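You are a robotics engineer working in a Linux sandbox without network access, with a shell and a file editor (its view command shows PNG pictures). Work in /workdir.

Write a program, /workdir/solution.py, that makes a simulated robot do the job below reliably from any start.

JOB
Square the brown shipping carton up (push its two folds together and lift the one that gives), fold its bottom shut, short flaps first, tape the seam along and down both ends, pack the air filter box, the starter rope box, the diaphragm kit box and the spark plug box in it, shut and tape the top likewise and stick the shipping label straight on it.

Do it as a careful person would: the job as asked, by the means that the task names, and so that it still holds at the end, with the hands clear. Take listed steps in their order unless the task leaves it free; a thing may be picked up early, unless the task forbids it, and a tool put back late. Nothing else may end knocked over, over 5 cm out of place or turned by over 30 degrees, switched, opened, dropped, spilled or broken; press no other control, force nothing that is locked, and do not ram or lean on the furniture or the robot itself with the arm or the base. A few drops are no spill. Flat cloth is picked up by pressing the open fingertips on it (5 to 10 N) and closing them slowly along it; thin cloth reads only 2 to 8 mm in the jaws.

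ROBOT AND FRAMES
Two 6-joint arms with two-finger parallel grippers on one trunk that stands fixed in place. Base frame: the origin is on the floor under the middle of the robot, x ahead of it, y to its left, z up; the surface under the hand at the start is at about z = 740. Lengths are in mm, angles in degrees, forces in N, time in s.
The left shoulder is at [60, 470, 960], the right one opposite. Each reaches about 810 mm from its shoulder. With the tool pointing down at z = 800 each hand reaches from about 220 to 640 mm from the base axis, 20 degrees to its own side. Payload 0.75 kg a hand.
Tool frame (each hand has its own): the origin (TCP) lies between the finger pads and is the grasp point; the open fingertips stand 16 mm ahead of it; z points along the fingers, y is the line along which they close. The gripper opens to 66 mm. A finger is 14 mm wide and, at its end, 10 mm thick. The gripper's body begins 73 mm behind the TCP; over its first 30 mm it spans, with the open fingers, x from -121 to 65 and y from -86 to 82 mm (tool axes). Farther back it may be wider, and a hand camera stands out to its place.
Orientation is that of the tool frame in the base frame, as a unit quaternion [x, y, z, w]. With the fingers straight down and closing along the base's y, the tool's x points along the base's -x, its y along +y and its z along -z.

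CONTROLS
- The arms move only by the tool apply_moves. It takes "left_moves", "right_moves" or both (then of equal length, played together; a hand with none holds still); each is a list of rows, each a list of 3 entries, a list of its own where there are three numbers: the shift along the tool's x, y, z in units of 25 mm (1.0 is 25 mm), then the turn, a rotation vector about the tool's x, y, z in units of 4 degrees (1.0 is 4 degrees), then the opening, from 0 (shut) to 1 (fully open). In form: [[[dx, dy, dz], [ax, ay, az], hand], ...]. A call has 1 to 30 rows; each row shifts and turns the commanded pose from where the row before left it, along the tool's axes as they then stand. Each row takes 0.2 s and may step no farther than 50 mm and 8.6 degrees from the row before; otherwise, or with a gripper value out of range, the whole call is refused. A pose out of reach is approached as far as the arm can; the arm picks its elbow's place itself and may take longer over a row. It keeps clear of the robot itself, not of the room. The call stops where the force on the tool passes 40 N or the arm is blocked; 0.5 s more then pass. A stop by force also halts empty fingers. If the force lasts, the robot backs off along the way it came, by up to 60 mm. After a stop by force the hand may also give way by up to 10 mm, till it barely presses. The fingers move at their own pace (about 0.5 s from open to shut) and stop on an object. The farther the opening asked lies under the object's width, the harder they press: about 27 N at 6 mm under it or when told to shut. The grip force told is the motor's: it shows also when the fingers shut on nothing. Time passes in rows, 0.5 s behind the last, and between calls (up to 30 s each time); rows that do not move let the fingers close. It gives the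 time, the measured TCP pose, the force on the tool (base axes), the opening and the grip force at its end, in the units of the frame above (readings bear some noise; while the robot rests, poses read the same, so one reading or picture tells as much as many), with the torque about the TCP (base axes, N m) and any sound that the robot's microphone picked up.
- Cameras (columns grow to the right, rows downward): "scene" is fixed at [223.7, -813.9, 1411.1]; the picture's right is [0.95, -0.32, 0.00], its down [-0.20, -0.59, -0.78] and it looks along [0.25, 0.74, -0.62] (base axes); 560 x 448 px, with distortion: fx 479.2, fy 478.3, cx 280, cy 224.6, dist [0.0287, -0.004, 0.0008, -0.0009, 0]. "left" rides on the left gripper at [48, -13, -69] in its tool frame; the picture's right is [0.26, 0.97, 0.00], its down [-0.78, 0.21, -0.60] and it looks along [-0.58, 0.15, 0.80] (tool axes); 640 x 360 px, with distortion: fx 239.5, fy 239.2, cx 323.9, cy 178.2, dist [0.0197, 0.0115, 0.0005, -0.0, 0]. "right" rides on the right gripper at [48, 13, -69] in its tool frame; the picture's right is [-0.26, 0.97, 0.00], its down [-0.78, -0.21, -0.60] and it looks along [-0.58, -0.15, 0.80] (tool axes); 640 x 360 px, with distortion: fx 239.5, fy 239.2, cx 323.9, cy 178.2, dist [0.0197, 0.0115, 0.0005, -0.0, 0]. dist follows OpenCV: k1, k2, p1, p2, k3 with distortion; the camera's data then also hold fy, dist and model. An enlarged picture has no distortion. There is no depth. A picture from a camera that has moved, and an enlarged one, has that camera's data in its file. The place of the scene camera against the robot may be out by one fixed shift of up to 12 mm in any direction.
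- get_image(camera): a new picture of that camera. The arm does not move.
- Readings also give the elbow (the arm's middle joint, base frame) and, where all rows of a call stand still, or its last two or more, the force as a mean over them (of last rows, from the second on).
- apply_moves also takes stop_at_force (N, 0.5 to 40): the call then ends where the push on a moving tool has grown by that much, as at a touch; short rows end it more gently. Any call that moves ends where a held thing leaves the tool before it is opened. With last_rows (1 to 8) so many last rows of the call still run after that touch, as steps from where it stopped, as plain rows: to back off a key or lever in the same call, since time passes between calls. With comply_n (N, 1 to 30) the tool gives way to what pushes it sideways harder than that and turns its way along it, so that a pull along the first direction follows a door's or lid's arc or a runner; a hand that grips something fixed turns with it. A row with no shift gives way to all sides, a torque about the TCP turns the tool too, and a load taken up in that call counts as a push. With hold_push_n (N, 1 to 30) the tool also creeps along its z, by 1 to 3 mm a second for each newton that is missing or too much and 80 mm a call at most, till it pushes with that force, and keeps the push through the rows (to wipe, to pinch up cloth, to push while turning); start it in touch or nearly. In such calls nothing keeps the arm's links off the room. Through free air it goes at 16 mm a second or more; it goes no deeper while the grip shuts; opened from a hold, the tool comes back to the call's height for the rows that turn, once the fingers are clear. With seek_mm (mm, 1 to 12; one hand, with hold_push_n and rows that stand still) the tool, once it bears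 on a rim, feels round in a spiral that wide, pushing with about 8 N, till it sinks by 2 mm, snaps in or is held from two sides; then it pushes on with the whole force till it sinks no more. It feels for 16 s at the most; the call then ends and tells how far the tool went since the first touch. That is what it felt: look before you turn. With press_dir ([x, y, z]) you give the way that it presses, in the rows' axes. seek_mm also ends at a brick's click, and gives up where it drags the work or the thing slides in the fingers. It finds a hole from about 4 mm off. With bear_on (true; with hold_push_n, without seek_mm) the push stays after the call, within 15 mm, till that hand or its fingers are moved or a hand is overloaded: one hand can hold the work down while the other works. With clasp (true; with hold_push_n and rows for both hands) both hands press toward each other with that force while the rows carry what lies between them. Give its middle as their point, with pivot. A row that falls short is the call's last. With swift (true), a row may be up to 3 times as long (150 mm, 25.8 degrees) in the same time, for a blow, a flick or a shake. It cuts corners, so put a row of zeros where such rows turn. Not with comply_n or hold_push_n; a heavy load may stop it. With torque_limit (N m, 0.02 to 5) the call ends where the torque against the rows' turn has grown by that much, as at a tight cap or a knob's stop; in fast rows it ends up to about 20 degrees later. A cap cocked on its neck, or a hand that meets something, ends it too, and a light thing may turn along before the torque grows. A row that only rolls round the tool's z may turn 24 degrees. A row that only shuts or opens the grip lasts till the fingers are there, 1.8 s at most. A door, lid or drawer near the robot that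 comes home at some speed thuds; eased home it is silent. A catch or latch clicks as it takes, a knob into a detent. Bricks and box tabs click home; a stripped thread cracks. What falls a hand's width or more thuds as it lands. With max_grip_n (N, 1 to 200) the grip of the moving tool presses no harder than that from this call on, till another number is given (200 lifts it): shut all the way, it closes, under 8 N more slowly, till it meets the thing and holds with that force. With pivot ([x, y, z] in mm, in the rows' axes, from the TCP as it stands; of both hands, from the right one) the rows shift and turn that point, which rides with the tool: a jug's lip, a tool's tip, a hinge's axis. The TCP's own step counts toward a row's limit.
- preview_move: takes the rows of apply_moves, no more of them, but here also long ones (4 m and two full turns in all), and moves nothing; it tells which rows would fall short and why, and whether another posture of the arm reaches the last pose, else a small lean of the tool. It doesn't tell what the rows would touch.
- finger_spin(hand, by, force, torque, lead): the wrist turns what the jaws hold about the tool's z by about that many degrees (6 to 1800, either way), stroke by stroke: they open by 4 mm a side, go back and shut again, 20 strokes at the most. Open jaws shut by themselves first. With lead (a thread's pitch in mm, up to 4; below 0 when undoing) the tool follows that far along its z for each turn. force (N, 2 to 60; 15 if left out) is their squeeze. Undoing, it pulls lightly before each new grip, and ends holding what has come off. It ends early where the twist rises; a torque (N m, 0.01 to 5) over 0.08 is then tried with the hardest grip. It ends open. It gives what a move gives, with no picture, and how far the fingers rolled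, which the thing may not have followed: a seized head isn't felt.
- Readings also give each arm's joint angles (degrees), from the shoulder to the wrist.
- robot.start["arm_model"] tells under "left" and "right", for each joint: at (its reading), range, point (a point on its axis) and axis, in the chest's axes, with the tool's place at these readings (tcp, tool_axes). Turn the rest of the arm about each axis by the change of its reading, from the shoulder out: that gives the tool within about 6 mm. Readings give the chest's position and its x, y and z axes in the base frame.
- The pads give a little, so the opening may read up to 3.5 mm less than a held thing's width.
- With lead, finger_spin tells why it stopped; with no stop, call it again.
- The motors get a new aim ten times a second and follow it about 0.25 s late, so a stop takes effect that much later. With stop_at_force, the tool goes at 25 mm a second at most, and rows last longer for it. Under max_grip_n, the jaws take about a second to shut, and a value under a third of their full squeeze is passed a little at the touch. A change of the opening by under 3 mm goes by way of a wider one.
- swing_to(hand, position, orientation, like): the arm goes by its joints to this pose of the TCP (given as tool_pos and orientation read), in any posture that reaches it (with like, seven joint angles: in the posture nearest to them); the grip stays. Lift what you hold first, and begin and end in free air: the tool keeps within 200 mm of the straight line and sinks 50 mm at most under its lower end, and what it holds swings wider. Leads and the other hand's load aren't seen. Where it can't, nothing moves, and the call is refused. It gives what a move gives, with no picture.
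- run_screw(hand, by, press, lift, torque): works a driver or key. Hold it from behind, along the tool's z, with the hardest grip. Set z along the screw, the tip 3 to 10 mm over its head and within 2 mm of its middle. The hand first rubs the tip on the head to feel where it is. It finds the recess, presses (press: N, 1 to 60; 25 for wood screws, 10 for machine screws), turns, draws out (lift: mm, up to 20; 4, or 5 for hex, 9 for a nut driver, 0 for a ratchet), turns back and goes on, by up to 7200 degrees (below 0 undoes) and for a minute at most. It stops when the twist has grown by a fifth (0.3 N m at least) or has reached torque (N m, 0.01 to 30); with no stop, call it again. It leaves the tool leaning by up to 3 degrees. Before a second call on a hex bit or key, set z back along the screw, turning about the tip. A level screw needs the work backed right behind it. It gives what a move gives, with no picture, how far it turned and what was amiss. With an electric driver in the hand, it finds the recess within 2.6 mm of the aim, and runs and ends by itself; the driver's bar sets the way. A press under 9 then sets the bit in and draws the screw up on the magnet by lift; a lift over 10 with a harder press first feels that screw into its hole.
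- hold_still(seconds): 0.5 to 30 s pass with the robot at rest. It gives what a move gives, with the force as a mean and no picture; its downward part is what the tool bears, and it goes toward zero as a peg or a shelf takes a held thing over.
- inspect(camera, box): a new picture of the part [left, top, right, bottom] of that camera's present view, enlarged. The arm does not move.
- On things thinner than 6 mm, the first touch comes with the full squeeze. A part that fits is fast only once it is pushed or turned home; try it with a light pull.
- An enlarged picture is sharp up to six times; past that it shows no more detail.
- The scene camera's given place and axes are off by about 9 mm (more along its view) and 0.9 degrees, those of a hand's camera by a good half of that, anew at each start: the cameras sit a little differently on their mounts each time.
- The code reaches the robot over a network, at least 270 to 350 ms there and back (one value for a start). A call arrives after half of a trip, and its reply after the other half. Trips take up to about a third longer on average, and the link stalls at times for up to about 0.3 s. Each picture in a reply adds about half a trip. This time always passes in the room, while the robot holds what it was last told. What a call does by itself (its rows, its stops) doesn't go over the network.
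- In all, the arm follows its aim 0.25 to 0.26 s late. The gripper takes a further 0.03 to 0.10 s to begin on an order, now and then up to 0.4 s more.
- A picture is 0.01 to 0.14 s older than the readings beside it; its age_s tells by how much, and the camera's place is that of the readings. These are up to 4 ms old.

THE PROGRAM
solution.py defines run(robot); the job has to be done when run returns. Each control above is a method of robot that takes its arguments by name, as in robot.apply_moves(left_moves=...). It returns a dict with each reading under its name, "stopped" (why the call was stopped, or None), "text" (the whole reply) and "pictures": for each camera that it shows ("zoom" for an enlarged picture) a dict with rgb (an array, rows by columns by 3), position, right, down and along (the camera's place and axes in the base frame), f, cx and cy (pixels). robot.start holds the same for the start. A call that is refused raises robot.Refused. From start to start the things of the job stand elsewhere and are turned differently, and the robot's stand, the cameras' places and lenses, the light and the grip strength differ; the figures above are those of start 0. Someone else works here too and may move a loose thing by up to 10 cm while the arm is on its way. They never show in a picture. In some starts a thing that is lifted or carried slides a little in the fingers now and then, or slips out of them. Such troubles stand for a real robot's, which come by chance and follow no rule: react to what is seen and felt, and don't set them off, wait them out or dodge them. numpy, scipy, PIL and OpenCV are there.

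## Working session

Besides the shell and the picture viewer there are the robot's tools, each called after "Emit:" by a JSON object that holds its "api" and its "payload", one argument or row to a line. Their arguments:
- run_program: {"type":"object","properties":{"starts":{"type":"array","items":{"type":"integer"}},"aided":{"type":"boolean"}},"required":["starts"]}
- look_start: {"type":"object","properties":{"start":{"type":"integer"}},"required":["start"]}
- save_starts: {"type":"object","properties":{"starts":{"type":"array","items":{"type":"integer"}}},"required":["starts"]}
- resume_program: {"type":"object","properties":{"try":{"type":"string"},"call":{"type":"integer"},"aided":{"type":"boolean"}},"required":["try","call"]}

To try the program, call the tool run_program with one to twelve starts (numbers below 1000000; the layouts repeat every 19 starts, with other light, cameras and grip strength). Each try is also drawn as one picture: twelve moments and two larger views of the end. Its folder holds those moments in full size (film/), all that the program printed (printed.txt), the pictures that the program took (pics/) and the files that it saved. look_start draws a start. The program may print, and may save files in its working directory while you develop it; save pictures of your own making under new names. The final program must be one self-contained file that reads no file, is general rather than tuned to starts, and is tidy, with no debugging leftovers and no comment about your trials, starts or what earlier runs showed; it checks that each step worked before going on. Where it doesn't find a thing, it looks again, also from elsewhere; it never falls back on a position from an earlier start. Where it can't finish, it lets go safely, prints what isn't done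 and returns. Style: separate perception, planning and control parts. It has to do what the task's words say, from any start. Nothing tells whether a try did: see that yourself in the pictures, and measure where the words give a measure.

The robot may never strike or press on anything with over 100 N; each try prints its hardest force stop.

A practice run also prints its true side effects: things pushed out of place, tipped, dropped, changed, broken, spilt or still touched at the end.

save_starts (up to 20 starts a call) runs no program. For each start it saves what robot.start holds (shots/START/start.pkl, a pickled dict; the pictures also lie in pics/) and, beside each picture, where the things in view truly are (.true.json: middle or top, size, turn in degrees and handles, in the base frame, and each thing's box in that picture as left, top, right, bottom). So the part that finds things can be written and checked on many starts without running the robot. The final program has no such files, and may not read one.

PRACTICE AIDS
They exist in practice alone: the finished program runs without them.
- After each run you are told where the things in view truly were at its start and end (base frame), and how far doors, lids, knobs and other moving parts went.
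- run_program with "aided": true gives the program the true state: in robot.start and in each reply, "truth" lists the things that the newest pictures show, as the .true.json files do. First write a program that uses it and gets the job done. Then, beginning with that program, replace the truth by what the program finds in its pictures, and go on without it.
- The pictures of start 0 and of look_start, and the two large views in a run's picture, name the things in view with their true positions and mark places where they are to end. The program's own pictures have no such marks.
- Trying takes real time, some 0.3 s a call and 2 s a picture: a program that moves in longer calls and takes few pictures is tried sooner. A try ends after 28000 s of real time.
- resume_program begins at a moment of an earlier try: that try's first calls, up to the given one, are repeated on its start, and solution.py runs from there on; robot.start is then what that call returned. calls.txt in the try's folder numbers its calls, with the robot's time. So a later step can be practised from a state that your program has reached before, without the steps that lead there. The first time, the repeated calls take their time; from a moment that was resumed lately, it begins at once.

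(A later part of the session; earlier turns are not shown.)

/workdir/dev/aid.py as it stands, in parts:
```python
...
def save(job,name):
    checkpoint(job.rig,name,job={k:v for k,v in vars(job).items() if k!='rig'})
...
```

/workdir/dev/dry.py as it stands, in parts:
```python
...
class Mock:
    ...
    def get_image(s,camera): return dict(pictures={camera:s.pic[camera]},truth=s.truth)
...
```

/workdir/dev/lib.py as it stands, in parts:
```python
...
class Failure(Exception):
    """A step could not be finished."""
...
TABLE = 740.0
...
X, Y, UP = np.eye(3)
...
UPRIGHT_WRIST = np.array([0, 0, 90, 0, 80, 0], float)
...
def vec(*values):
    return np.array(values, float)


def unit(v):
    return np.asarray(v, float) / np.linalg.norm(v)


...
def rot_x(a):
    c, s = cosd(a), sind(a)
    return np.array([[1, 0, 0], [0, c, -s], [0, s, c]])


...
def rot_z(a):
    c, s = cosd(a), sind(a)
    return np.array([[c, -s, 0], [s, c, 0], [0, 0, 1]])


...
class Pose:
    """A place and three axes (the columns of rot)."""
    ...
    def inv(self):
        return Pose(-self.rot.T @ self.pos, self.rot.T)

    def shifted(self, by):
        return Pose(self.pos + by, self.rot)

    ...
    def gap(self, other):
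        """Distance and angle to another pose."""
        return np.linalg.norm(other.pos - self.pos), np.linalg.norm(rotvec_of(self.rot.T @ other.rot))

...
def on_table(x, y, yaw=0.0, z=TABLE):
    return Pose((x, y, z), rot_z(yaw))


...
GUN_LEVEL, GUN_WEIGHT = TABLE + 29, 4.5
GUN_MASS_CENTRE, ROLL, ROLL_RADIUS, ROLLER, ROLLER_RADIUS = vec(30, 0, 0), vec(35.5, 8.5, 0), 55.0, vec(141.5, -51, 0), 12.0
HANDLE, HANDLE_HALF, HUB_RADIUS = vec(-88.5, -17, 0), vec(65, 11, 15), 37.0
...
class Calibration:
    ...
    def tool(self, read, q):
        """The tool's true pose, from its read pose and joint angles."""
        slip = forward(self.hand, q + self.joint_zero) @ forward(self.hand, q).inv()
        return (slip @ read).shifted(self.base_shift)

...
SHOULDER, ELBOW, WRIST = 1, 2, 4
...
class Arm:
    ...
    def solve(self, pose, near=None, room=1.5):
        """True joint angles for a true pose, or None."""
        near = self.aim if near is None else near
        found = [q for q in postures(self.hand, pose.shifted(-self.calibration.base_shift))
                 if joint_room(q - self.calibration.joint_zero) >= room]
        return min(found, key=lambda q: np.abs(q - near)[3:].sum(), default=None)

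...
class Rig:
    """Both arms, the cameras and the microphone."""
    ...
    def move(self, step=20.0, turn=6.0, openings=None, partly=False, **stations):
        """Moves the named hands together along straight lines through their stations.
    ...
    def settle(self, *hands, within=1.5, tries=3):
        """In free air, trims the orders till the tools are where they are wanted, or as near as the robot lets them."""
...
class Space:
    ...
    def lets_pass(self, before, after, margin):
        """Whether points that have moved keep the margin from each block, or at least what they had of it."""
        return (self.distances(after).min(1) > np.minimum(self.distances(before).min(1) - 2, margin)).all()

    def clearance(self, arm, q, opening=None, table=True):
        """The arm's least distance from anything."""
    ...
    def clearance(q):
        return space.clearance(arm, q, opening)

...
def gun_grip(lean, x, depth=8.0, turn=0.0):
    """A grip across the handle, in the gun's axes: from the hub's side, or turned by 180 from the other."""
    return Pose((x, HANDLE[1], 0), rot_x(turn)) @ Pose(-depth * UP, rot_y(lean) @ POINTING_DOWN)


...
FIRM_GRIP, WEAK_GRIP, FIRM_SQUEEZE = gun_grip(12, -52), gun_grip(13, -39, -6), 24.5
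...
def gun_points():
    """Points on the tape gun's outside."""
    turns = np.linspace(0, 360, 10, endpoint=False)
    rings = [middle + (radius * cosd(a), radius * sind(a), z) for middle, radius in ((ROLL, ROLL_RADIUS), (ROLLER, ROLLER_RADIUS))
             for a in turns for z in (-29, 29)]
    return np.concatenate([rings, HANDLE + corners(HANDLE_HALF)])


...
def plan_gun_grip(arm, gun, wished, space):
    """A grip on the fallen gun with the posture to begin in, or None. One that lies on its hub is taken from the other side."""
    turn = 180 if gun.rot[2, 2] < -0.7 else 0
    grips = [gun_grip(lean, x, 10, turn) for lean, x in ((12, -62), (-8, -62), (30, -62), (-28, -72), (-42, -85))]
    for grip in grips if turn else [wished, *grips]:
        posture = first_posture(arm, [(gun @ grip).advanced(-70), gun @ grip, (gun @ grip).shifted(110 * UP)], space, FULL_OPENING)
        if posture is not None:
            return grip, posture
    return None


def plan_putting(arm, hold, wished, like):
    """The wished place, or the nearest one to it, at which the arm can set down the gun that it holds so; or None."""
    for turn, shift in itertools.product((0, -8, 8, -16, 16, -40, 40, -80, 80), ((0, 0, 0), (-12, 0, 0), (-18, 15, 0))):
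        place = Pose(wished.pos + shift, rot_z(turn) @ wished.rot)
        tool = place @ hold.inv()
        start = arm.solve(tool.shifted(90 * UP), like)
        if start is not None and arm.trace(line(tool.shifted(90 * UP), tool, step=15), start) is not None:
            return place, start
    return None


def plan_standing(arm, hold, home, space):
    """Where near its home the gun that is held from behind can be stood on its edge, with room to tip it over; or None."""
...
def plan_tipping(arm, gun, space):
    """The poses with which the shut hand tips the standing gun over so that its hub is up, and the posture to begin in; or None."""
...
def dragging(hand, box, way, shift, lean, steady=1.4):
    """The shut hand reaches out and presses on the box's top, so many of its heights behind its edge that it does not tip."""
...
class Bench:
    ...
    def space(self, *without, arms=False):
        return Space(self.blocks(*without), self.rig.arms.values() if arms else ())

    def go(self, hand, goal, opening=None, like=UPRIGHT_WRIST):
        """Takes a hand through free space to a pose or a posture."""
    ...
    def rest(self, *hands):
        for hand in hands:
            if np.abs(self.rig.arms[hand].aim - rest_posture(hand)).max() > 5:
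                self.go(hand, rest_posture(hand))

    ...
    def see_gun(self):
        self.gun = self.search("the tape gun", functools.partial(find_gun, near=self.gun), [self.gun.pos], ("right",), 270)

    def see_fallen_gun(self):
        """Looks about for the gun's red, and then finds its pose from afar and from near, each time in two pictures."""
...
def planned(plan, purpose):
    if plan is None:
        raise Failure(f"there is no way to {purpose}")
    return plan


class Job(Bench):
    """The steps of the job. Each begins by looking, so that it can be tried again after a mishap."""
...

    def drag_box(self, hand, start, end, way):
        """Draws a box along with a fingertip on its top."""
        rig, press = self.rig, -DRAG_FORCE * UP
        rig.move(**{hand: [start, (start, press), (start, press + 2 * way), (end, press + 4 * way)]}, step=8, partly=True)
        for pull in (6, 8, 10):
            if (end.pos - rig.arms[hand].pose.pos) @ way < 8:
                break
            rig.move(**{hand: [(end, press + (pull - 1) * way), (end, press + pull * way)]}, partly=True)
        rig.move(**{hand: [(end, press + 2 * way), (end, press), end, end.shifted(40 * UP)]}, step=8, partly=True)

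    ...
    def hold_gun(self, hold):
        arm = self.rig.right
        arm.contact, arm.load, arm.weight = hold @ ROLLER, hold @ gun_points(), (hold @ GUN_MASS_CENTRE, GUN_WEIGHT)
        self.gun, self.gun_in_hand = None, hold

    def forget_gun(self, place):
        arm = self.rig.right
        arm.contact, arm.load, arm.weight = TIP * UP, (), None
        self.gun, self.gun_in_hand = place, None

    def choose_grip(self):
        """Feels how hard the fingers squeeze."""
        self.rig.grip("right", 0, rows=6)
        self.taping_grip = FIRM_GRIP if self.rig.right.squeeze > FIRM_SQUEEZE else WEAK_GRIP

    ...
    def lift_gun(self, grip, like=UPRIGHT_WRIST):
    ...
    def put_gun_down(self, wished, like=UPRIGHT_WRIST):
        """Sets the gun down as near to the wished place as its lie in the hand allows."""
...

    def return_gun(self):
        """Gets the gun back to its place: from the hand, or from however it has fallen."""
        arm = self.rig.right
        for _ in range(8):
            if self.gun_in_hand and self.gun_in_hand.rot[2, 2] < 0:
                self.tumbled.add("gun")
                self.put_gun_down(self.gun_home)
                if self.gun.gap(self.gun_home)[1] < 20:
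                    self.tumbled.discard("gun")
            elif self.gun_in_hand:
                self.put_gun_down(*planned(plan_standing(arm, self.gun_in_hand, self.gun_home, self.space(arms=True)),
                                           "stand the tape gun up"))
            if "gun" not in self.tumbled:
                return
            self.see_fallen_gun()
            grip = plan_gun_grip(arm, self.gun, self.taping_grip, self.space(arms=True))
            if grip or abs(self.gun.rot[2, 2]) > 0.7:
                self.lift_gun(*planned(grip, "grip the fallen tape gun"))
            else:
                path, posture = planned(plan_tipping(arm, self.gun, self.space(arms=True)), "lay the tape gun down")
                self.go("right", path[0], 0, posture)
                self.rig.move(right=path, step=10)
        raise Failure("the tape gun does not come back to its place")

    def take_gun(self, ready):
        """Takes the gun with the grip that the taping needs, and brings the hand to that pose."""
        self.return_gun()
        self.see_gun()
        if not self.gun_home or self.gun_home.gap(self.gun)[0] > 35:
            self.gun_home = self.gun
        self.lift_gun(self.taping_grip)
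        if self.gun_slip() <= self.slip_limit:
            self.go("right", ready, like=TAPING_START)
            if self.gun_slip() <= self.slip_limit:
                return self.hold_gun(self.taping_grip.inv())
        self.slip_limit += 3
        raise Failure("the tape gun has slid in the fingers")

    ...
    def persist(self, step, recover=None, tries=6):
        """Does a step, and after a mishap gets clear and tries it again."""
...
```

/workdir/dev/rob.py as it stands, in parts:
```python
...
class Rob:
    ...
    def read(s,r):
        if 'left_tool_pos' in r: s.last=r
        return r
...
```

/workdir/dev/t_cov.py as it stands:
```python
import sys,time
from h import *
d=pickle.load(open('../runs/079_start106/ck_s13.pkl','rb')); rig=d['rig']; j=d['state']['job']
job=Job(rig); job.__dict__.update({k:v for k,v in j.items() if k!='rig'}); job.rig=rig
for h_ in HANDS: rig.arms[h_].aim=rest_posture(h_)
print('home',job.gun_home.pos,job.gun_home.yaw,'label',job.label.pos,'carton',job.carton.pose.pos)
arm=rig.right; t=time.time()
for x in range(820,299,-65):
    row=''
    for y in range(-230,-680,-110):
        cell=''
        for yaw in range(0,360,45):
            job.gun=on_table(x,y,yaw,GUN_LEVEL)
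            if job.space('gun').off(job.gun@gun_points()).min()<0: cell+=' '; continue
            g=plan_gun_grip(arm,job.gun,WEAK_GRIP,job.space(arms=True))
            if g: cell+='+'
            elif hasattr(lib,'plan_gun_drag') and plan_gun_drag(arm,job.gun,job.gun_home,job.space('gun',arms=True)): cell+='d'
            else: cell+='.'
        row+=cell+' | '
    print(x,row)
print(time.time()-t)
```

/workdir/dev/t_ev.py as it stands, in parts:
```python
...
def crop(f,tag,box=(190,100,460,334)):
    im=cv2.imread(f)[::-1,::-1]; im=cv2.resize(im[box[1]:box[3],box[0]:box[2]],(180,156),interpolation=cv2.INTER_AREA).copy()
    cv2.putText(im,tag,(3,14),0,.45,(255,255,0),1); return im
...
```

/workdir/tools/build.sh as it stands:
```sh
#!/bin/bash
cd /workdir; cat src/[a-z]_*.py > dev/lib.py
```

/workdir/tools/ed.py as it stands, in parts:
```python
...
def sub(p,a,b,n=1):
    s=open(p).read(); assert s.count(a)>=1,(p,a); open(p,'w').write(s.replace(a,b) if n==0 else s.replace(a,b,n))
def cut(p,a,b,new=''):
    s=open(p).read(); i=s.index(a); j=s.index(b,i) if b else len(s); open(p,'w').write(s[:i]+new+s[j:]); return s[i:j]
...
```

```bash
cd /workdir; PYTHONPATH=tools python3 - <<'E'
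from ed import *
sub(P,'''def plan_putting(arm, hold, wished, like):''','''def plan_gun_drag(arm, gun, wished, space):
    """The first and last pose with which a fingertip on the roll draws the lying gun to where it can be gripped,
    or at least toward its wished place, and the shift; or None."""
    roll, points = (Pose(gun @ ROLL), vec(HUB_RADIUS, HUB_RADIUS, GUN_LEVEL - TABLE)), gun @ gun_points()
    homeward, nearer = unit((wished.pos - gun.pos) * (1, 1, 0)), None

    def reached(tool):
        track = [arm.solve(tool.shifted(height * UP), UPRIGHT_WRIST, 3) for height in (0, 20, 45)]
        return all(q is not None and q[ELBOW] > 34 and q[WRIST] > 10 and space.clearance(arm, q, 0) > 5 for q in track)

    for turn, length in itertools.product((0, -30, 30, -60, 60, -90, 90), (160, 110, 60)):
        way = rot_z(turn) @ homeward
        start, end = (next(filter(reached, (dragging(arm.hand, roll, way, shift, lean, 0) for lean in (15, 25, 35, 45, 53))), None)
                      for shift in (0, length))
        moved = gun.shifted(length * way)
        if start and end and all(space.lets_pass(points, points + part * length * way, 12) for part in (0.5, 1)):
            if moved.pos[0] > 380 and plan_gun_grip(arm, moved, FIRM_GRIP, space):
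                return start, end, length * way
            if not nearer and moved.gap(wished)[0] < gun.gap(wished)[0] - 30:
                nearer = start, end, length * way
    return nearer


def plan_putting(arm, hold, wished, like):''')
cut(J,'''    def return_gun(self):''','''    def take_gun(self, ready):''','''    def drag_gun(self):
        """Draws the lying gun to where the arm can grip it."""
        rig = self.rig
        start, end, shift = planned(plan_gun_drag(rig.right, self.gun, self.gun_home, self.space("gun", arms=True)),
                                    "get at the fallen tape gun")
        self.go("right", start.shifted(45 * UP), 0)
        rig.move(right=[start.shifted(10 * UP)])
        rig.settle("right")
        self.gun = self.gun.shifted(shift / 2)
        self.drag("right", start, end, unit(shift))

    def tip_gun(self):
        path, posture = planned(plan_tipping(self.rig.right, self.gun, self.space(arms=True)), "lay the tape gun down")
        self.go("right", path[0], 0, posture)
        self.rig.move(right=path, step=10)

    def release_gun(self):
        """Puts the held gun back. Held from behind, it is stood on its edge, or else laid on its hub for a new grip."""
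        self.tumbled.add("gun")
        if self.gun_in_hand.rot[2, 2] < 0:
            self.put_gun_down(self.gun_home)
            if self.gun.gap(self.gun_home)[1] < 20:
                self.tumbled.discard("gun")
        else:
            standing = plan_standing(self.rig.right, self.gun_in_hand, self.gun_home, self.space(arms=True))
            self.put_gun_down(*standing or [self.gun_home @ Pose(rot=rot_x(180))])

    def return_gun(self):
        """Gets the gun back to its place: from the hand, or from however it has fallen."""
        for _ in range(8):
            if self.gun_in_hand:
                self.release_gun()
            if "gun" not in self.tumbled:
                return
            self.see_fallen_gun()
            grip = plan_gun_grip(self.rig.right, self.gun, self.taping_grip, self.space(arms=True))
            if grip:
                self.lift_gun(*grip)
            elif abs(self.gun.rot[2, 2]) > 0.7:
                self.drag_gun()
            else:
                self.tip_gun()
        raise Failure("the tape gun does not come back to its place")

''')
s=open(J).read().replace('drag_box','drag').replace('"""Draws a box along with a fingertip on its top."""','"""Draws a thing along with a fingertip on its top."""'); open(J,'w').write(s)
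E
sed -i 's/drag_box/drag/g' dev/dry_all.py; cat tools/ed.py | head -30; sh tools/build.sh; cd dev; python3 t_cov.py; grep -n "def return_gun" -B3 -A24 lib.py | tail -12; cat full.py | head -40 | cut -c1-200
```

```text
A,B,C,D,P,J=['/workdir/src/'+n for n in ('a_geometry.py','b_camera.py','c_things.py','d_control.py','e_plan.py','f_job.py')]
def sub(p,a,b,n=1):
    s=open(p).read(); assert s.count(a)>=1,(p,a); open(p,'w').write(s.replace(a,b) if n==0 else s.replace(a,b,n))
def cut(p,a,b,new=''):
    s=open(p).read(); i=s.index(a); j=s.index(b,i) if b else len(s); open(p,'w').write(s[:i]+new+s[j:]); return s[i:j]
import atexit,os
atexit.register(lambda:os.system('sh /workdir/tools/build.sh'))
home [ 497.5 -296.2  769. ] 10.297991716175622 label [ 654.  -119.8  815. ] carton [391.3 100.3 792.5]
820 .... d.  | +.ddddd. | +dddddd. | +dddddd. | ..dddd.. | 
755 +    d   | ++dddddd | +dddddd+ | +dddddd+ | +dddddd+ | 
690     dd d | ++ddddd+ | ++ddddd+ | ++ddddd+ | +dddddd+ | 
625    dd d+ | ++dd++++ | ++++d+++ | ++d+d+++ | ++dddd++ | 
560 +  ++ ++ | ++++++++ | ++++d+++ | ++++d+++ | ++++++++ | 
495 + ++++++ | ++++++++ | ++++d+++ | ++++++++ | ++++++++ | 
430 ++++++++ | ++++++++ | ++++d+++ | ++++++++ | ++++++++ | 
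365 +++++d++ | ++++++++ | ++++d+++ | ++++++++ | ++++++++ | 
300 +++++d++ | ++++++++ | ++++++++ | ++++++++ | ++++++++ | 
4.502546072006226
2789-            else:
2790-                self.tip_gun()
2791-        raise Failure("the tape gun does not come back to its place")
2792-
2793-    def take_gun(self, ready):
2794-        """Takes the gun with the grip that the taping needs, and brings the hand to that pose."""
2795-        self.return_gun()
2796-        self.see_gun()
2797-        if not self.gun_home or self.gun_home.gap(self.gun)[0] > 35:
2798-            self.gun_home = self.gun
2799-        self.lift_gun(self.taping_grip)
2800-        if self.gun_slip() <= self.slip_limit:
"""dev driver: real perception, truth only for the log"""
from h import *
import h,traceback
def thing_err(T,n,P,per=180):
    t=T.get(n)
    return '?' if t is None or P is None else f"{P.pos[0]-t['centre'][0]:.0f},{P.pos[1]-t['centre'][1]:.0f},{wrap(P.yaw-t['yaw'],per):.0f}"
class Dev(Job):
    def say(s,*a):
        rb=s.rig.robot
        with open('notes.txt','a') as f: print(f"[{rb.n} t{s.rig.reply['t']:.0f} c{time.process_time():.0f}]",*a,file=f)
    def truth(s,tag,look=True):
        rb=s.rig.robot
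        if not rb.truth: return s.say(tag,s.carton and tell(s.carton),heard(s.rig))
        if look: rb.get_image(camera='scene')
        T=rb.truth; o=[]
        try:
            c=true_carton(s.rig,False)
            if s.carton: o+=['true',tell(c),'err',(s.carton.pose.pos-c.pose.pos).round(),round(wrap(s.carton.pose.yaw-c.pose.yaw),1)]
            elif s.flat: o+=['flat',c.front.pos[:2].round(),round(c.front.yaw),'c',round(c.corner),'err',(s.flat.pos-c.front.pos)[:2].round(),round(wrap(s.flat.yaw-c.front.yaw),1)]
        except Exception as e: o+=['no carton']
        s.say(tag,*o,heard(s.rig))
    def things(s,tag):
        T=s.rig.robot.truth
        s.say(tag,*[f"{n[:3]}{b[0].pos[:2].round().astype(int)}{b[0].yaw:.0f}({thing_err(T,n,b[0])})" for n,b in s.boxes.items()],'gun',thing_err(T,'red tape gun',s.gun,360),'label',thing_err(T,'shipp
def wrapm(name,kind):
    def f(s,*a,**k):
        try: r=getattr(Job,name)(s,*a,**k)
        except Failure as e:
            s.say('FAIL in',name,e); raise
        tag=name+' '+' '.join(str(np.round(x)) if isinstance(x,(int,float,np.ndarray)) else x[:3] if isinstance(x,str) else '' for x in a[:4])
        if kind=='c': s.truth(tag)
        elif kind=='n': s.truth(tag,False)
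        elif kind=='t': s.things(tag)
        elif kind=='r': s.say(tag,r)
        return r
    setattr(Dev,name,f)
for n in 'calibrate_arms slide_flat shut_short_flaps shut_long_flaps spread_long_flaps tape_seam lift_gun put_gun_down peel_label lay_label recover pack'.split(): wrapm(n,'c')
for n in 'see_carton see_flat carry check_label'.split(): wrapm(n,'n')
for n in 'survey see_box see_gun fetch_box put_box_down'.split(): wrapm(n,'t')
for n in 'press_folds lift_fold take_box gun_slip bare_stretches'.split(): wrapm(n,'r')
```

```bash
cd /workdir; cp dev/lib.py solution.py; cat >> solution.py <<'E'


def run(robot):
    job = Job(Rig(robot)); rig = job.rig
    def tell(tag):
        T = robot.get_image(camera="right").get("truth", []) + robot.get_image(camera="scene").get("truth", [])
        print(tag, job.gun and (job.gun.pos.round(), round(job.gun.yaw)), [(t["centre"], t["yaw"], t["tilt"]) for t in T if "gun" in t["name"]][:1])
    job.persist(job.calibrate_arms); job.persist(job.survey); job.choose_grip(); job.see_gun(); job.gun_home = job.gun
    print("squeeze", rig.right.squeeze); tell("home")
    drag_gun = job.drag_gun
    def told():
        tell("before drag"); drag_gun(); tell("after drag")
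    job.drag_gun = told
    job.lift_gun(job.taping_grip)
    job.put_gun_down(on_table(600, -400, 95, GUN_LEVEL))
    job.see_gun(); tell("put")
    roll = (Pose(job.gun @ ROLL), vec(HUB_RADIUS, HUB_RADIUS, 29))
    start, end = dragging("right", roll, X, 0, 35, 0), dragging("right", roll, X, 110, 45, 0)
    job.go("right", start.shifted(45 * UP), 0); rig.move(right=[start.shifted(10 * UP)]); rig.settle("right")
    job.drag("right", start, end, X); job.gun = job.gun.shifted(110 * X); tell("pushed out")
    job.tumbled.add("gun"); job.rest("right")
    job.persist(job.return_gun, tries=2)
    job.see_gun(); tell("end"); job.rest("right")
E
cat > dev/t_st.py <<'E'
exec(open('t_cov.py').read().split("arm=rig.right")[0])
arm=rig.right; job.gun=None
for hx,hy,hyaw in ((497,-296,10),(454,-274,-20),(537,-480,15),(433,-386,0)):
  home=on_table(hx,hy,hyaw,GUN_LEVEL); o=[]
  for lean,x in ((12,-62),(-8,-62),(30,-62),(-28,-72),(-42,-85)):
    for piv in (0,30):
        hold=gun_grip(lean+piv,x,10,180).inv(); job.hold_gun(hold)
        s=plan_standing(arm,hold,home,job.space(arms=True)); p=plan_putting(arm,hold,home@Pose(rot=rot_x(180)),UPRIGHT_WRIST)
        o.append(f"{lean}+{piv}:{'S' if s else '-'}{'L' if p else '-'}")
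  print(hx,hy,*o)
E
cd dev; python3 t_st.py
```

```text
home [ 497.5 -296.2  769. ] 10.297991716175622 label [ 654.  -119.8  815. ] carton [391.3 100.3 792.5]
497 -296 12+0:-L 12+30:-L -8+0:SL -8+30:-L 30+0:-L 30+30:-L -28+0:SL -28+30:-L -42+0:SL -42+30:SL
454 -274 12+0:-L 12+30:-L -8+0:SL -8+30:-L 30+0:-L 30+30:-L -28+0:SL -28+30:-L -42+0:SL -42+30:SL
537 -480 12+0:-L 12+30:-L -8+0:SL -8+30:-L 30+0:-L 30+30:-L -28+0:SL -28+30:-L -42+0:SL -42+30:SL
433 -386 12+0:-L 12+30:-L -8+0:SL -8+30:-L 30+0:-L 30+30:-L -28+0:SL -28+30:-L -42+0:SL -42+30:SL
```

Emit:
{"api": "run_program", "payload": {
  "starts": [220],
  "aided": true
}}

```text
start 220: the program ran to its end; ended at 290 s after 147 calls; force stops 0; side effects: none; picture: runs/084_start220/film.png
truly, at the start (base frame, mm): brown shipping carton middle [455.0, 105.0, 742.0], turned -90.0 degrees; air filter box middle [335.0, 287.0, 757.0], turned -143.0 degrees; brown shipping carton inside top [410.0, 105.0, 818.0], turned -90.0 degrees; starter rope box middle [623.0, 320.0, 755.0], turned -5.0 degrees; diaphragm kit box middle [668.0, 229.0, 751.0], turned 139.0 degrees; spark plug box middle [524.0, 281.0, 753.0], turned 153.0 degrees; shipping label middle [655.0, -120.0, 815.0], turned -90.0 degrees; brown shipping carton back bottom flap middle [366.0, -45.0, 751.0], turned to 0.0 degrees (shut 90.0, open 0.0); brown shipping carton right bottom flap middle [370.0, -80.0, 744.0], turned to -0.0 degrees (shut 90.0, open 0.0); brown shipping carton left wall middle [455.0, 140.0, 748.0], turned to 2.0 degrees (shut 90.0, open 0.0); brown shipping carton left bottom flap middle [370.0, 140.0, 748.0], turned to 0.0 degrees (shut 90.0, open 0.0); brown shipping carton left top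 flap middle [540.0, 140.0, 748.0], turned to 0.0 degrees (shut 90.0, open 0.0); brown shipping carton back wall middle [455.0, -45.0, 751.0], turned to 178.0 degrees (shut 90.0, open 0.0); brown shipping carton right wall middle [455.0, -80.0, 744.0], turned to 2.0 degrees (shut 90.0, open 0.0); brown shipping carton front bottom flap middle [366.0, 105.0, 742.0], turned to 0.0 degrees (shut 90.0, open 0.0); brown shipping carton front top flap middle [544.0, 105.0, 742.0], turned to 0.0 degrees (shut 90.0, open 0.0)
truly, at the end (base frame, mm): air filter box middle [335.0, 287.0, 757.0], turned -143.0 degrees; brown shipping carton inside top [410.0, 105.0, 818.0], turned -90.0 degrees; starter rope box middle [623.0, 320.0, 755.0], turned -5.0 degrees; diaphragm kit box middle [668.0, 229.0, 751.0], turned 139.0 degrees; spark plug box middle [524.0, 281.0, 753.0], turned 153.0 degrees; shipping label middle [655.0, -120.0, 815.0], turned -90.0 degrees; red tape gun middle [501.0, -293.0, 769.0], turned 11.0 degrees
truly, parts that move: brown shipping carton back bottom flap turns from 90 (shut) to 0 (open) degrees: 0 at the start, 0 to 0 on the way, 0 at the end; brown shipping carton right bottom flap turns from 90 (shut) to 0 (open) degrees: -0 at the start, -0 to -0 on the way, -0 at the end; brown shipping carton left wall turns from 90 (shut) to 0 (open) degrees: 2 at the start, 2 to 2 on the way, 2 at the end; brown shipping carton left bottom flap turns from 90 (shut) to 0 (open) degrees: 0 at the start, 0 to 0 on the way, 0 at the end; brown shipping carton left top flap turns from 90 (shut) to 0 (open) degrees: 0 at the start, 0 to 0 on the way, 0 at the end; brown shipping carton back wall turns from 90 (shut) to 0 (open) degrees: 178 at the start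, 178 to 178 on the way, 178 at the end; brown shipping carton right wall turns from 90 (shut) to 0 (open) degrees: 2 at the start, 2 to 2 on the way, 2 at the end; brown shipping carton front bottom flap turns from 90 (shut) to 0 (open) degrees: 0 at the start, 0 to 0 on the way, 0 at the end
squeeze 0.1
home (array([ 498., -298.,  769.]), 10) [([499.0, -296.0, 769.0], 10.0, 0)]
put (array([ 602., -398.,  769.]), 96) [([605.0, -396.0, 769.0], 96.0, 0)]
pushed out (array([ 712., -398.,  769.]), 96) [([716.0, -394.0, 769.0], 94.0, 0)]
before drag (array([ 714., -396.,  769.]), 94) [([716.0, -394.0, 769.0], 94.0, 0)]
after drag (array([ 635., -404.,  769.]), 94) [([562.0, -405.0, 769.0], 97.0, 0)]
end (array([ 500., -295.,  769.]), 11) [([501.0, -293.0, 769.0], 11.0, 0)]
```

```bash
cd /workdir; PYTHONPATH=tools python3 - <<'E'
from ed import *
sub(P,'''    """A grip on the fallen gun with the posture to begin in, or None. One that lies on its hub is taken from the other side."""
    turn = 180 if gun.rot[2, 2] < -0.7 else 0
    grips = [gun_grip(lean, x, 10, turn) for lean, x in ((12, -62), (-8, -62), (30, -62), (-28, -72), (-42, -85))]
    for grip in grips if turn else [wished, *grips]:
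''','''    """A grip on the fallen gun with the posture to begin in, or None.

    One that lies on its hub is taken from the other side, best leaning toward the roll, so that it can be stood up.
    """
    ways = ((12, -62), (-8, -62), (30, -62), (-28, -72), (-42, -85))
    if gun.rot[2, 2] < -0.7:
        grips = [gun_grip(lean, x, 10, 180) for lean, x in sorted(ways, key=lambda way: way[0] > 0)]
    else:
        grips = [wished, *(gun_grip(lean, x, 10) for lean, x in ways)]
    for grip in grips:
''')
E
cp dev/lib.py solution.py; cp dev/lib.py dev/finals/v3.py; cat > dev/t_st.py <<'E'
exec(open('t_cov.py').read().split("arm=rig.right")[0])
arm=rig.right
for hx,hy,hyaw in ((497,-296,10),(454,-274,-20),(537,-480,15),(433,-386,0),(500,-380,-35),(500,-380,40)):
  home=on_table(hx,hy,hyaw,GUN_LEVEL); job.forget_gun(home@Pose(rot=rot_x(180)))
  g=plan_gun_grip(arm,job.gun,WEAK_GRIP,job.space(arms=True)); job.hold_gun(g[0].inv())
  s=plan_standing(arm,job.gun_in_hand,home,job.space(arms=True)); 
  job.forget_gun(s[0]); t=plan_tipping(arm,job.gun,job.space(arms=True))
  print(hx,hy,g[0].pos,bool(s),bool(t))
E
cd dev; python3 t_st.py; cd ..; diff dev/finals/v2.py solution.py | grep -c '^[<>]'; awk 'length>132' solution.py | wc -l; python3 -m pyflakes solution.py 2>&1 | head; tail -15 solution.py
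```

```text
home [ 497.5 -296.2  769. ] 10.297991716175622 label [ 654.  -119.8  815. ] carton [391.3 100.3 792.5]
497 -296 [-62. -17.  10.] True True
454 -274 [-62. -17.  10.] True True
537 -480 [-62. -17.  10.] True True
433 -386 [-62. -17.  10.] True True
500 -380 [-62. -17.  10.] True True
500 -380 [-62. -17.  10.] True True
95
0
python3.13: No module named pyflakes


def run(robot):
    job = Job(Rig(robot))
    steps = job.steps()
    for k, (_, step) in enumerate(steps):
        try:
            job.persist(step)
        except Exception as cause:
            for hand in HANDS:
                with contextlib.suppress(*MISHAPS):
                    job.let_go(hand)
            print(f"Not done ({cause}): " + "; ".join(name for name, _ in steps[k:]) + ".")
            return
    print("Done: the carton is packed, taped and labelled.")
```

Emit:
{"api": "run_program", "payload": {
  "starts": [223,224,225,226]
}}

```text
start 223: the program ran to its end; ended at 1862 s after 823 calls; force stops 0; side effects: none; picture: runs/085_start223/film.png
truly, at the start (base frame, mm): brown shipping carton middle [405.0, 55.0, 742.0], turned -90.0 degrees; air filter box middle [289.0, 320.0, 757.0], turned -90.0 degrees; brown shipping carton inside top [360.0, 55.0, 818.0], turned -90.0 degrees; starter rope box middle [523.0, 217.0, 755.0], turned -177.0 degrees; diaphragm kit box middle [615.0, 103.0, 751.0], turned -94.0 degrees; spark plug box middle [427.0, 308.0, 753.0], turned 22.0 degrees; shipping label middle [605.0, -170.0, 815.0], turned -90.0 degrees; brown shipping carton back bottom flap middle [316.0, -95.0, 751.0], turned to 0.0 degrees (shut 90.0, open 0.0); brown shipping carton right bottom flap middle [320.0, -130.0, 744.0], turned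 to -0.0 degrees (shut 90.0, open 0.0); brown shipping carton back wall middle [405.0, -95.0, 751.0], turned to 178.0 degrees (shut 90.0, open 0.0); brown shipping carton left wall middle [405.0, 90.0, 748.0], turned to 2.0 degrees (shut 90.0, open 0.0); brown shipping carton right wall middle [405.0, -130.0, 744.0], turned to 2.0 degrees (shut 90.0, open 0.0); brown shipping carton left top flap middle [490.0, 90.0, 748.0], turned to 0.0 degrees (shut 90.0, open 0.0); brown shipping carton front bottom flap middle [316.0, 55.0, 742.0], turned to 0.0 degrees (shut 90.0, open 0.0); brown shipping carton left bottom flap middle [320.0, 90.0, 748.0], turned to 0.0 degrees (shut 90.0, open 0.0); brown shipping carton front top flap middle [494.0, 55.0, 742.0], turned to 0.0 degrees (shut 90.0, open 0.0)
truly, at the end (base frame, mm): brown shipping carton middle [489.0, 98.0, 792.0], turned -92.0 degrees; shipping label middle [385.0, 96.0, 845.0], turned -3.0 degrees; red tape gun middle [451.0, -347.0, 769.0], turned 10.0 degrees; brown shipping carton left wall middle [416.0, 210.0, 792.0], turned to 87.5 degrees (shut 90.0, open 0.0); brown shipping carton left top flap middle [416.0, 171.0, 839.0], turned to 89.9 degrees (shut 90.0, open 0.0); brown shipping carton back top flap middle [373.0, 96.0, 843.0], turned to 90.2 degrees (shut 90.0, open 0.0); brown shipping carton front top flap middle [451.0, 100.0, 843.0], turned to 90.2 degrees (shut 90.0, open 0.0)
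truly, parts that move: brown shipping carton back bottom flap turns from 90 (shut) to 0 (open) degrees: 0 at the start, -1.5 to 90.3 on the way, 90 at the end; brown shipping carton right bottom flap turns from 90 (shut) to 0 (open) degrees: -0 at the start, -0 to 99.3 on the way, 89.7 at the end; brown shipping carton back wall turns from 90 (shut) to 0 (open) degrees: 178 at the start, 45 to 178 on the way, 92.5 at the end; brown shipping carton left wall turns from 90 (shut) to 0 (open) degrees: 2 at the start, 2 to 135 on the way, 87.5 at the end; brown shipping carton right wall turns from 90 (shut) to 0 (open) degrees: 2 at the start, 2 to 135 on the way, 87.5 at the end; brown shipping carton left top flap turns from 90 (shut) to 0 (open) degrees: 0 at the start, 0 to 98.3 on the way, 89.9 at the end; brown shipping carton front bottom flap turns from 90 (shut) to 0 (open) degrees: 0 at the start, -1.5 to 90.6 on the way, 90 at the end; brown shipping carton left bottom flap turns from 90 (shut) to 0 (open) degrees: 0 at the start, 0 to 106.6 on the way, 89.7 at the end
Mishap: the tape is missing on the left end and the right end.
Done: the carton is packed, taped and labelled.

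start 224: the program ran to its end; ended at 1257 s after 573 calls; force stops 1, the hardest at 40 N; side effects: none; picture: runs/085_start224/film.png
truly, at the start (base frame, mm): brown shipping carton middle [405.0, 55.0, 742.0], turned -90.0 degrees; air filter box middle [526.0, 354.0, 757.0], turned -155.0 degrees; brown shipping carton inside top [360.0, 55.0, 818.0], turned -90.0 degrees; starter rope box middle [584.0, 65.0, 755.0], turned -19.0 degrees; diaphragm kit box middle [620.0, 243.0, 751.0], turned -47.0 degrees; spark plug box middle [307.0, 214.0, 753.0], turned 87.0 degrees; shipping label middle [605.0, -170.0, 815.0], turned -90.0 degrees; brown shipping carton back bottom flap middle [316.0, -95.0, 751.0], turned to 0.0 degrees (shut 90.0, open 0.0); brown shipping carton back wall middle [405.0, -95.0, 751.0], turned to 178.0 degrees (shut 90.0, open 0.0); brown shipping carton back top flap middle [494.0, -95.0, 751.0], turned to 0.0 degrees (shut 90.0, open 0.0); brown shipping carton front bottom flap middle [316.0, 55.0, 742.0], turned to 0.0 degrees (shut 90.0, open 0.0); brown shipping carton left bottom flap middle [320.0, 90.0, 748.0], turned to 0.0 degrees (shut 90.0, open 0.0); brown shipping carton left wall middle [405.0, 90.0, 748.0], turned to 2.0 degrees (shut 90.0, open 0.0); brown shipping carton front top flap middle [494.0, 55.0, 742.0], turned to 0.0 degrees (shut 90.0, open 0.0); brown shipping carton left top flap middle [490.0, 90.0, 748.0], turned to 0.0 degrees (shut 90.0, open 0.0); red tape gun middle [449.0, -346.0, 769.0], turned 10.0 degrees
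truly, at the end (base frame, mm): brown shipping carton middle [486.0, 96.0, 792.0], turned -93.0 degrees; shipping label middle [385.0, 102.0, 845.0], turned -4.0 degrees; red tape gun middle [453.0, -346.0, 769.0], turned 10.0 degrees; brown shipping carton left wall middle [416.0, 209.0, 792.0], turned to 87.5 degrees (shut 90.0, open 0.0); brown shipping carton left top flap middle [415.0, 170.0, 839.0], turned to 89.8 degrees (shut 90.0, open 0.0); brown shipping carton back top flap middle [371.0, 96.0, 843.0], turned to 90.1 degrees (shut 90.0, open 0.0); brown shipping carton front top flap middle [448.0, 98.0, 843.0], turned to 90.1 degrees (shut 90.0, open 0.0)
truly, parts that move: brown shipping carton back bottom flap turns from 90 (shut) to 0 (open) degrees: 0 at the start, -1.5 to 90.3 on the way, 90 at the end; brown shipping carton back wall turns from 90 (shut) to 0 (open) degrees: 178 at the start, 45 to 178 on the way, 92.5 at the end; brown shipping carton back top flap turns from 90 (shut) to 0 (open) degrees: 0 at the start, -42.9 to 90.3 on the way, 90.1 at the end; brown shipping carton front bottom flap turns from 90 (shut) to 0 (open) degrees: 0 at the start, -1.5 to 90.4 on the way, 90 at the end; brown shipping carton left bottom flap turns from 90 (shut) to 0 (open) degrees: 0 at the start, 0 to 101 on the way, 89.7 at the end; brown shipping carton left wall turns from 90 (shut) to 0 (open) degrees: 2 at the start, 2 to 135 on the way, 87.5 at the end; brown shipping carton front top flap turns from 90 (shut) to 0 (open) degrees: 0 at the start, -39.4 to 90.3 on the way, 90.1 at the end; brown shipping carton left top flap turns from 90 (shut) to 0 (open) degrees: 0 at the start, 0 to 101.1 on the way, 89.8 at the end
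Mishap: stopped in row 3 (left hand): the force on the tool passed its limit at 40 N (the readings are from after the stop); the commanded pose is now the measured one.
Done: the carton is packed, taped and labelled.

start 225: the program ran to its end; ended at 2125 s after 1005 calls; force stops 0; side effects: none; picture: runs/085_start225/film.png
truly, at the start (base frame, mm): brown shipping carton middle [426.0, -78.0, 742.0], turned -102.0 degrees; air filter box middle [387.0, 201.0, 757.0], turned -144.0 degrees; brown shipping carton inside top [382.0, -69.0, 818.0], turned -102.0 degrees; starter rope box middle [609.0, 53.0, 755.0], turned -149.0 degrees; diaphragm kit box middle [517.0, 151.0, 751.0], turned 56.0 degrees; spark plug box middle [369.0, 94.0, 753.0], turned 150.0 degrees; shipping label middle [669.0, -262.0, 815.0], turned -91.0 degrees; brown shipping carton back bottom flap middle [309.0, -207.0, 751.0], turned to 0.0 degrees (shut 90.0, open 0.0); brown shipping carton left bottom flap middle [350.0, -26.0, 748.0], turned to 0.0 degrees (shut 90.0, open 0.0); brown shipping carton back wall middle [396.0, -225.0, 751.0], turned to 178.0 degrees (shut 90.0, open 0.0); brown shipping carton front bottom flap middle [339.0, -60.0, 742.0], turned to 0.0 degrees (shut 90.0, open 0.0); brown shipping carton left wall middle [433.0, -44.0, 748.0], turned to 2.0 degrees (shut 90.0, open 0.0); brown shipping carton back top flap middle [483.0, -243.0, 751.0], turned to 0.0 degrees (shut 90.0, open 0.0); brown shipping carton left top flap middle [516.0, -61.0, 748.0], turned to 0.0 degrees (shut 90.0, open 0.0); brown shipping carton front top flap middle [513.0, -96.0, 742.0], turned to 0.0 degrees (shut 90.0, open 0.0)
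truly, at the end (base frame, mm): brown shipping carton middle [470.0, 98.0, 792.0], turned -92.0 degrees; shipping label middle [367.0, 101.0, 845.0], turned -4.0 degrees; brown shipping carton left wall middle [398.0, 210.0, 792.0], turned to 87.4 degrees (shut 90.0, open 0.0); red tape gun middle [562.0, -458.0, 769.0], turned -5.0 degrees; brown shipping carton left top flap middle [398.0, 172.0, 839.0], turned to 89.9 degrees (shut 90.0, open 0.0); brown shipping carton back top flap middle [354.0, 96.0, 843.0], turned to 90.2 degrees (shut 90.0, open 0.0); brown shipping carton front top flap middle [432.0, 100.0, 843.0], turned to 90.2 degrees (shut 90.0, open 0.0)
truly, parts that move: brown shipping carton back bottom flap turns from 90 (shut) to 0 (open) degrees: 0 at the start, -1.5 to 90.3 on the way, 90 at the end; brown shipping carton left bottom flap turns from 90 (shut) to 0 (open) degrees: 0 at the start, 0 to 103.1 on the way, 89.7 at the end; brown shipping carton back wall turns from 90 (shut) to 0 (open) degrees: 178 at the start, 45 to 178 on the way, 92.6 at the end; brown shipping carton front bottom flap turns from 90 (shut) to 0 (open) degrees: 0 at the start, -1.5 to 90.5 on the way, 90 at the end; brown shipping carton left wall turns from 90 (shut) to 0 (open) degrees: 2 at the start, 2 to 135 on the way, 87.4 at the end; brown shipping carton back top flap turns from 90 (shut) to 0 (open) degrees: 0 at the start, -41.1 to 90.3 on the way, 90.2 at the end; brown shipping carton left top flap turns from 90 (shut) to 0 (open) degrees: 0 at the start, 0 to 99.3 on the way, 89.9 at the end; brown shipping carton front top flap turns from 90 (shut) to 0 (open) degrees: 0 at the start, -43.1 to 90.5 on the way, 90.2 at the end
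Mishap: the diaphragm kit box was missed.
Mishap: the tape gun has slid in the fingers.
Mishap: the tape does not take on the wall.
Mishap: the tape gun has slid in the fingers.
Mishap: the tape is missing on the left end and the middle and the right end.
Mishap: the tape does not take on the wall.
Mishap: the tape gun has slid in the fingers.
Done: the carton is packed, taped and labelled.

start 226: the program ran to its end; ended at 1556 s after 706 calls; force stops 0; side effects: none; picture: runs/085_start226/film.png
truly, at the start (base frame, mm): brown shipping carton middle [421.0, -128.0, 742.0], turned -74.0 degrees; air filter box middle [334.0, 171.0, 757.0], turned -40.0 degrees; brown shipping carton inside top [379.0, -140.0, 818.0], turned -74.0 degrees; starter rope box middle [472.0, 82.0, 755.0], turned 52.0 degrees; diaphragm kit box middle [569.0, 110.0, 751.0], turned -71.0 degrees; spark plug box middle [610.0, -111.0, 753.0], turned -47.0 degrees; shipping label middle [640.0, -308.0, 815.0], turned -83.0 degrees; brown shipping carton back wall middle [463.0, -272.0, 751.0], turned to 178.0 degrees (shut 90.0, open 0.0); brown shipping carton back bottom flap middle [377.0, -296.0, 751.0], turned to 0.0 degrees (shut 90.0, open 0.0); brown shipping carton front bottom flap middle [336.0, -152.0, 742.0], turned to 0.0 degrees (shut 90.0, open 0.0); brown shipping carton left wall middle [412.0, -94.0, 748.0], turned to 2.0 degrees (shut 90.0, open 0.0); brown shipping carton left bottom flap middle [330.0, -117.0, 748.0], turned to 0.0 degrees (shut 90.0, open 0.0); brown shipping carton back top flap middle [548.0, -247.0, 751.0], turned to 0.0 degrees (shut 90.0, open 0.0); brown shipping carton front top flap middle [507.0, -103.0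, 742.0], turned to 0.0 degrees (shut 90.0, open 0.0); brown shipping carton left top flap middle [493.0, -71.0, 748.0], turned to 0.0 degrees (shut 90.0, open 0.0); label feeder middle [666.0, -305.0, 777.0], turned -83.0 degrees
truly, at the end (base frame, mm): brown shipping carton middle [322.0, 99.0, 792.0], turned 87.0 degrees; shipping label middle [371.0, 97.0, 845.0], turned -3.0 degrees; red tape gun middle [475.0, -528.0, 769.0], turned 27.0 degrees; brown shipping carton right wall middle [405.0, 210.0, 792.0], turned to 87.6 degrees (shut 90.0, open 0.0); brown shipping carton right top flap middle [404.0, 172.0, 839.0], turned to 89.9 degrees (shut 90.0, open 0.0); brown shipping carton front top flap middle [361.0, 97.0, 843.0], turned to 90.2 degrees (shut 90.0, open 0.0); brown shipping carton back top flap middle [438.0, 99.0, 843.0], turned to 90.2 degrees (shut 90.0, open 0.0)
truly, parts that move: brown shipping carton back wall turns from 90 (shut) to 0 (open) degrees: 178 at the start, 45 to 178 on the way, 92.4 at the end; brown shipping carton back bottom flap turns from 90 (shut) to 0 (open) degrees: 0 at the start, -1.5 to 90.3 on the way, 90 at the end; brown shipping carton front bottom flap turns from 90 (shut) to 0 (open) degrees: 0 at the start, -1.5 to 90.5 on the way, 90 at the end; brown shipping carton left wall turns from 90 (shut) to 0 (open) degrees: 2 at the start, 2 to 135 on the way, 87.6 at the end; brown shipping carton left bottom flap turns from 90 (shut) to 0 (open) degrees: 0 at the start, 0 to 104 on the way, 89.7 at the end; brown shipping carton back top flap turns from 90 (shut) to 0 (open) degrees: 0 at the start, -42.6 to 90.3 on the way, 90.2 at the end; brown shipping carton front top flap turns from 90 (shut)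 to 0 (open) degrees: 0 at the start, -42.1 to 90.3 on the way, 90.2 at the end; brown shipping carton left top flap turns from 90 (shut) to 0 (open) degrees: 0 at the start, 0 to 102.9 on the way, 89.9 at the end
Done: the carton is packed, taped and labelled.
```

```bash
cd /workdir; cmp solution.py dev/finals/v3.py && echo same; ls runs | tail -6; for k in 223 224 225 226; do ls runs/085_start$k | tr '\n' ' '; ls runs/085_start$k/pics | wc -l; done; cat dev/t_ev.py | cut -c1-220
```

```text
same
082_start222
084_start220
085_start223
085_start224
085_start225
085_start226
calls.txt film film.png pics printed.txt solution.py 350
calls.txt film film.png pics printed.txt solution.py 234
calls.txt film film.png pics printed.txt solution.py 426
calls.txt film film.png pics printed.txt solution.py 286
"""evidence sheet: python3 t_ev.py RUN k k ... ; per start: the close wall views that end each seal, and the label view"""
import sys,glob,cv2,json,numpy as np
rows=[]
def crop(f,tag,box=(190,100,460,334)):
    im=cv2.imread(f)[::-1,::-1]; im=cv2.resize(im[box[1]:box[3],box[0]:box[2]],(180,156),interpolation=cv2.INTER_AREA).copy()
    cv2.putText(im,tag,(3,14),0,.45,(255,255,0),1); return im
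for k in sys.argv[2:]:
    d=f'/workdir/runs/{sys.argv[1][:3]}_start{k}'; P=[]
    for f in sorted(glob.glob(d+'/pics/*_[lr]*.json'),key=lambda f:int(f.split('/')[-1].split('_')[0])):
        j=json.load(open(f)); P.append((int(f.split('/')[-1].split('_')[0]),f[-10:-5].strip('_'),np.array(j['position']),np.array(j['along']),f[:-4]+'png'))
    def close(p):
        a=p[3]; dip=np.degrees(np.arcsin(-a[2])); az=np.degrees(np.arctan2(a[1],a[0])); want=-62 if p[1]=='left' else 118
        return 13<dip<35 and abs((az-want+180)%360-180)<35 and p[2][2]>910
    pairs=[(a,b) for a,b in zip(P,P[1:]) if a[1]=='left' and b[1]=='right' and close(a) and close(b)]
    if '-v' in sys.argv[0]: pass
    print(k,[(a[0],int(a[2][2]),b[0],int(b[2][2])) for a,b in pairs],'last',P[-1][0])
    z=[b[2][2] for a,b in pairs]; bot=[p for p in pairs if p[1][2][2]>min(z)+40]; top=[p for p in pairs if p[1][2][2]<=min(z)+40]
    row=[]
    for name,g in(('bot',bot),('top',top)):
        row+=[crop(p[4],f'{k} {name} {p[1]} {p[0]}') for p in g[-1]] if g else [np.zeros((156,180,3),np.uint8)]*2
    row+=[crop(P[-1][4],f'{k} label {P[-1][0]}')] if '.' in sys.argv[1] else []
    rows.append(cv2.hconcat(row))
rows+=[rows[0]*0]*(len(rows)%2); cv2.imwrite('/workdir/v/a.png',cv2.vconcat([cv2.hconcat(rows[i:i+2]) for i in range(0,len(rows),2)]))
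```

```bash
cd /workdir/dev; timeout 100 python3 t_ev.py 085. 223 224 225 226; cd ..; python3 -c "
from PIL import Image, ImageDraw
import glob
ks=[223,224,225,226]
sheet=Image.new('RGB',(1280,1120))
for i,k in enumerate(ks):
    f=sorted(glob.glob(f'runs/085_start{k}/pics/*_[lr]*.png'),key=lambda f:int(f.split('/')[-1].split('_')[0]))[-1]
    a=Image.open(f).convert('RGB').rotate(180).resize((498,280))
    im=Image.open(f'runs/085_start{k}/film.png').convert('RGB')
    b=im.crop((70,600,570,1000)).resize((350,280)); c=im.crop((640,620,1280,980)).resize((432,243))
    ImageDraw.Draw(b).text((5,5),str(k),fill='yellow')
    sheet.paste(b,(0,i*280)); sheet.paste(a,(350,i*280)); sheet.paste(c,(848,i*280))
sheet.save('v/ends085.png')"
```

```text
223 [(458, 1014, 461, 1016), (820, 939, 823, 940)] last 883
224 [(300, 1022, 303, 1018), (562, 943, 565, 944)] last 626
225 [(495, 1013, 498, 1018), (999, 940, 1002, 943)] last 1068
226 [(336, 1013, 340, 1018), (577, 937, 581, 944), (699, 939, 703, 945)] last 763
```

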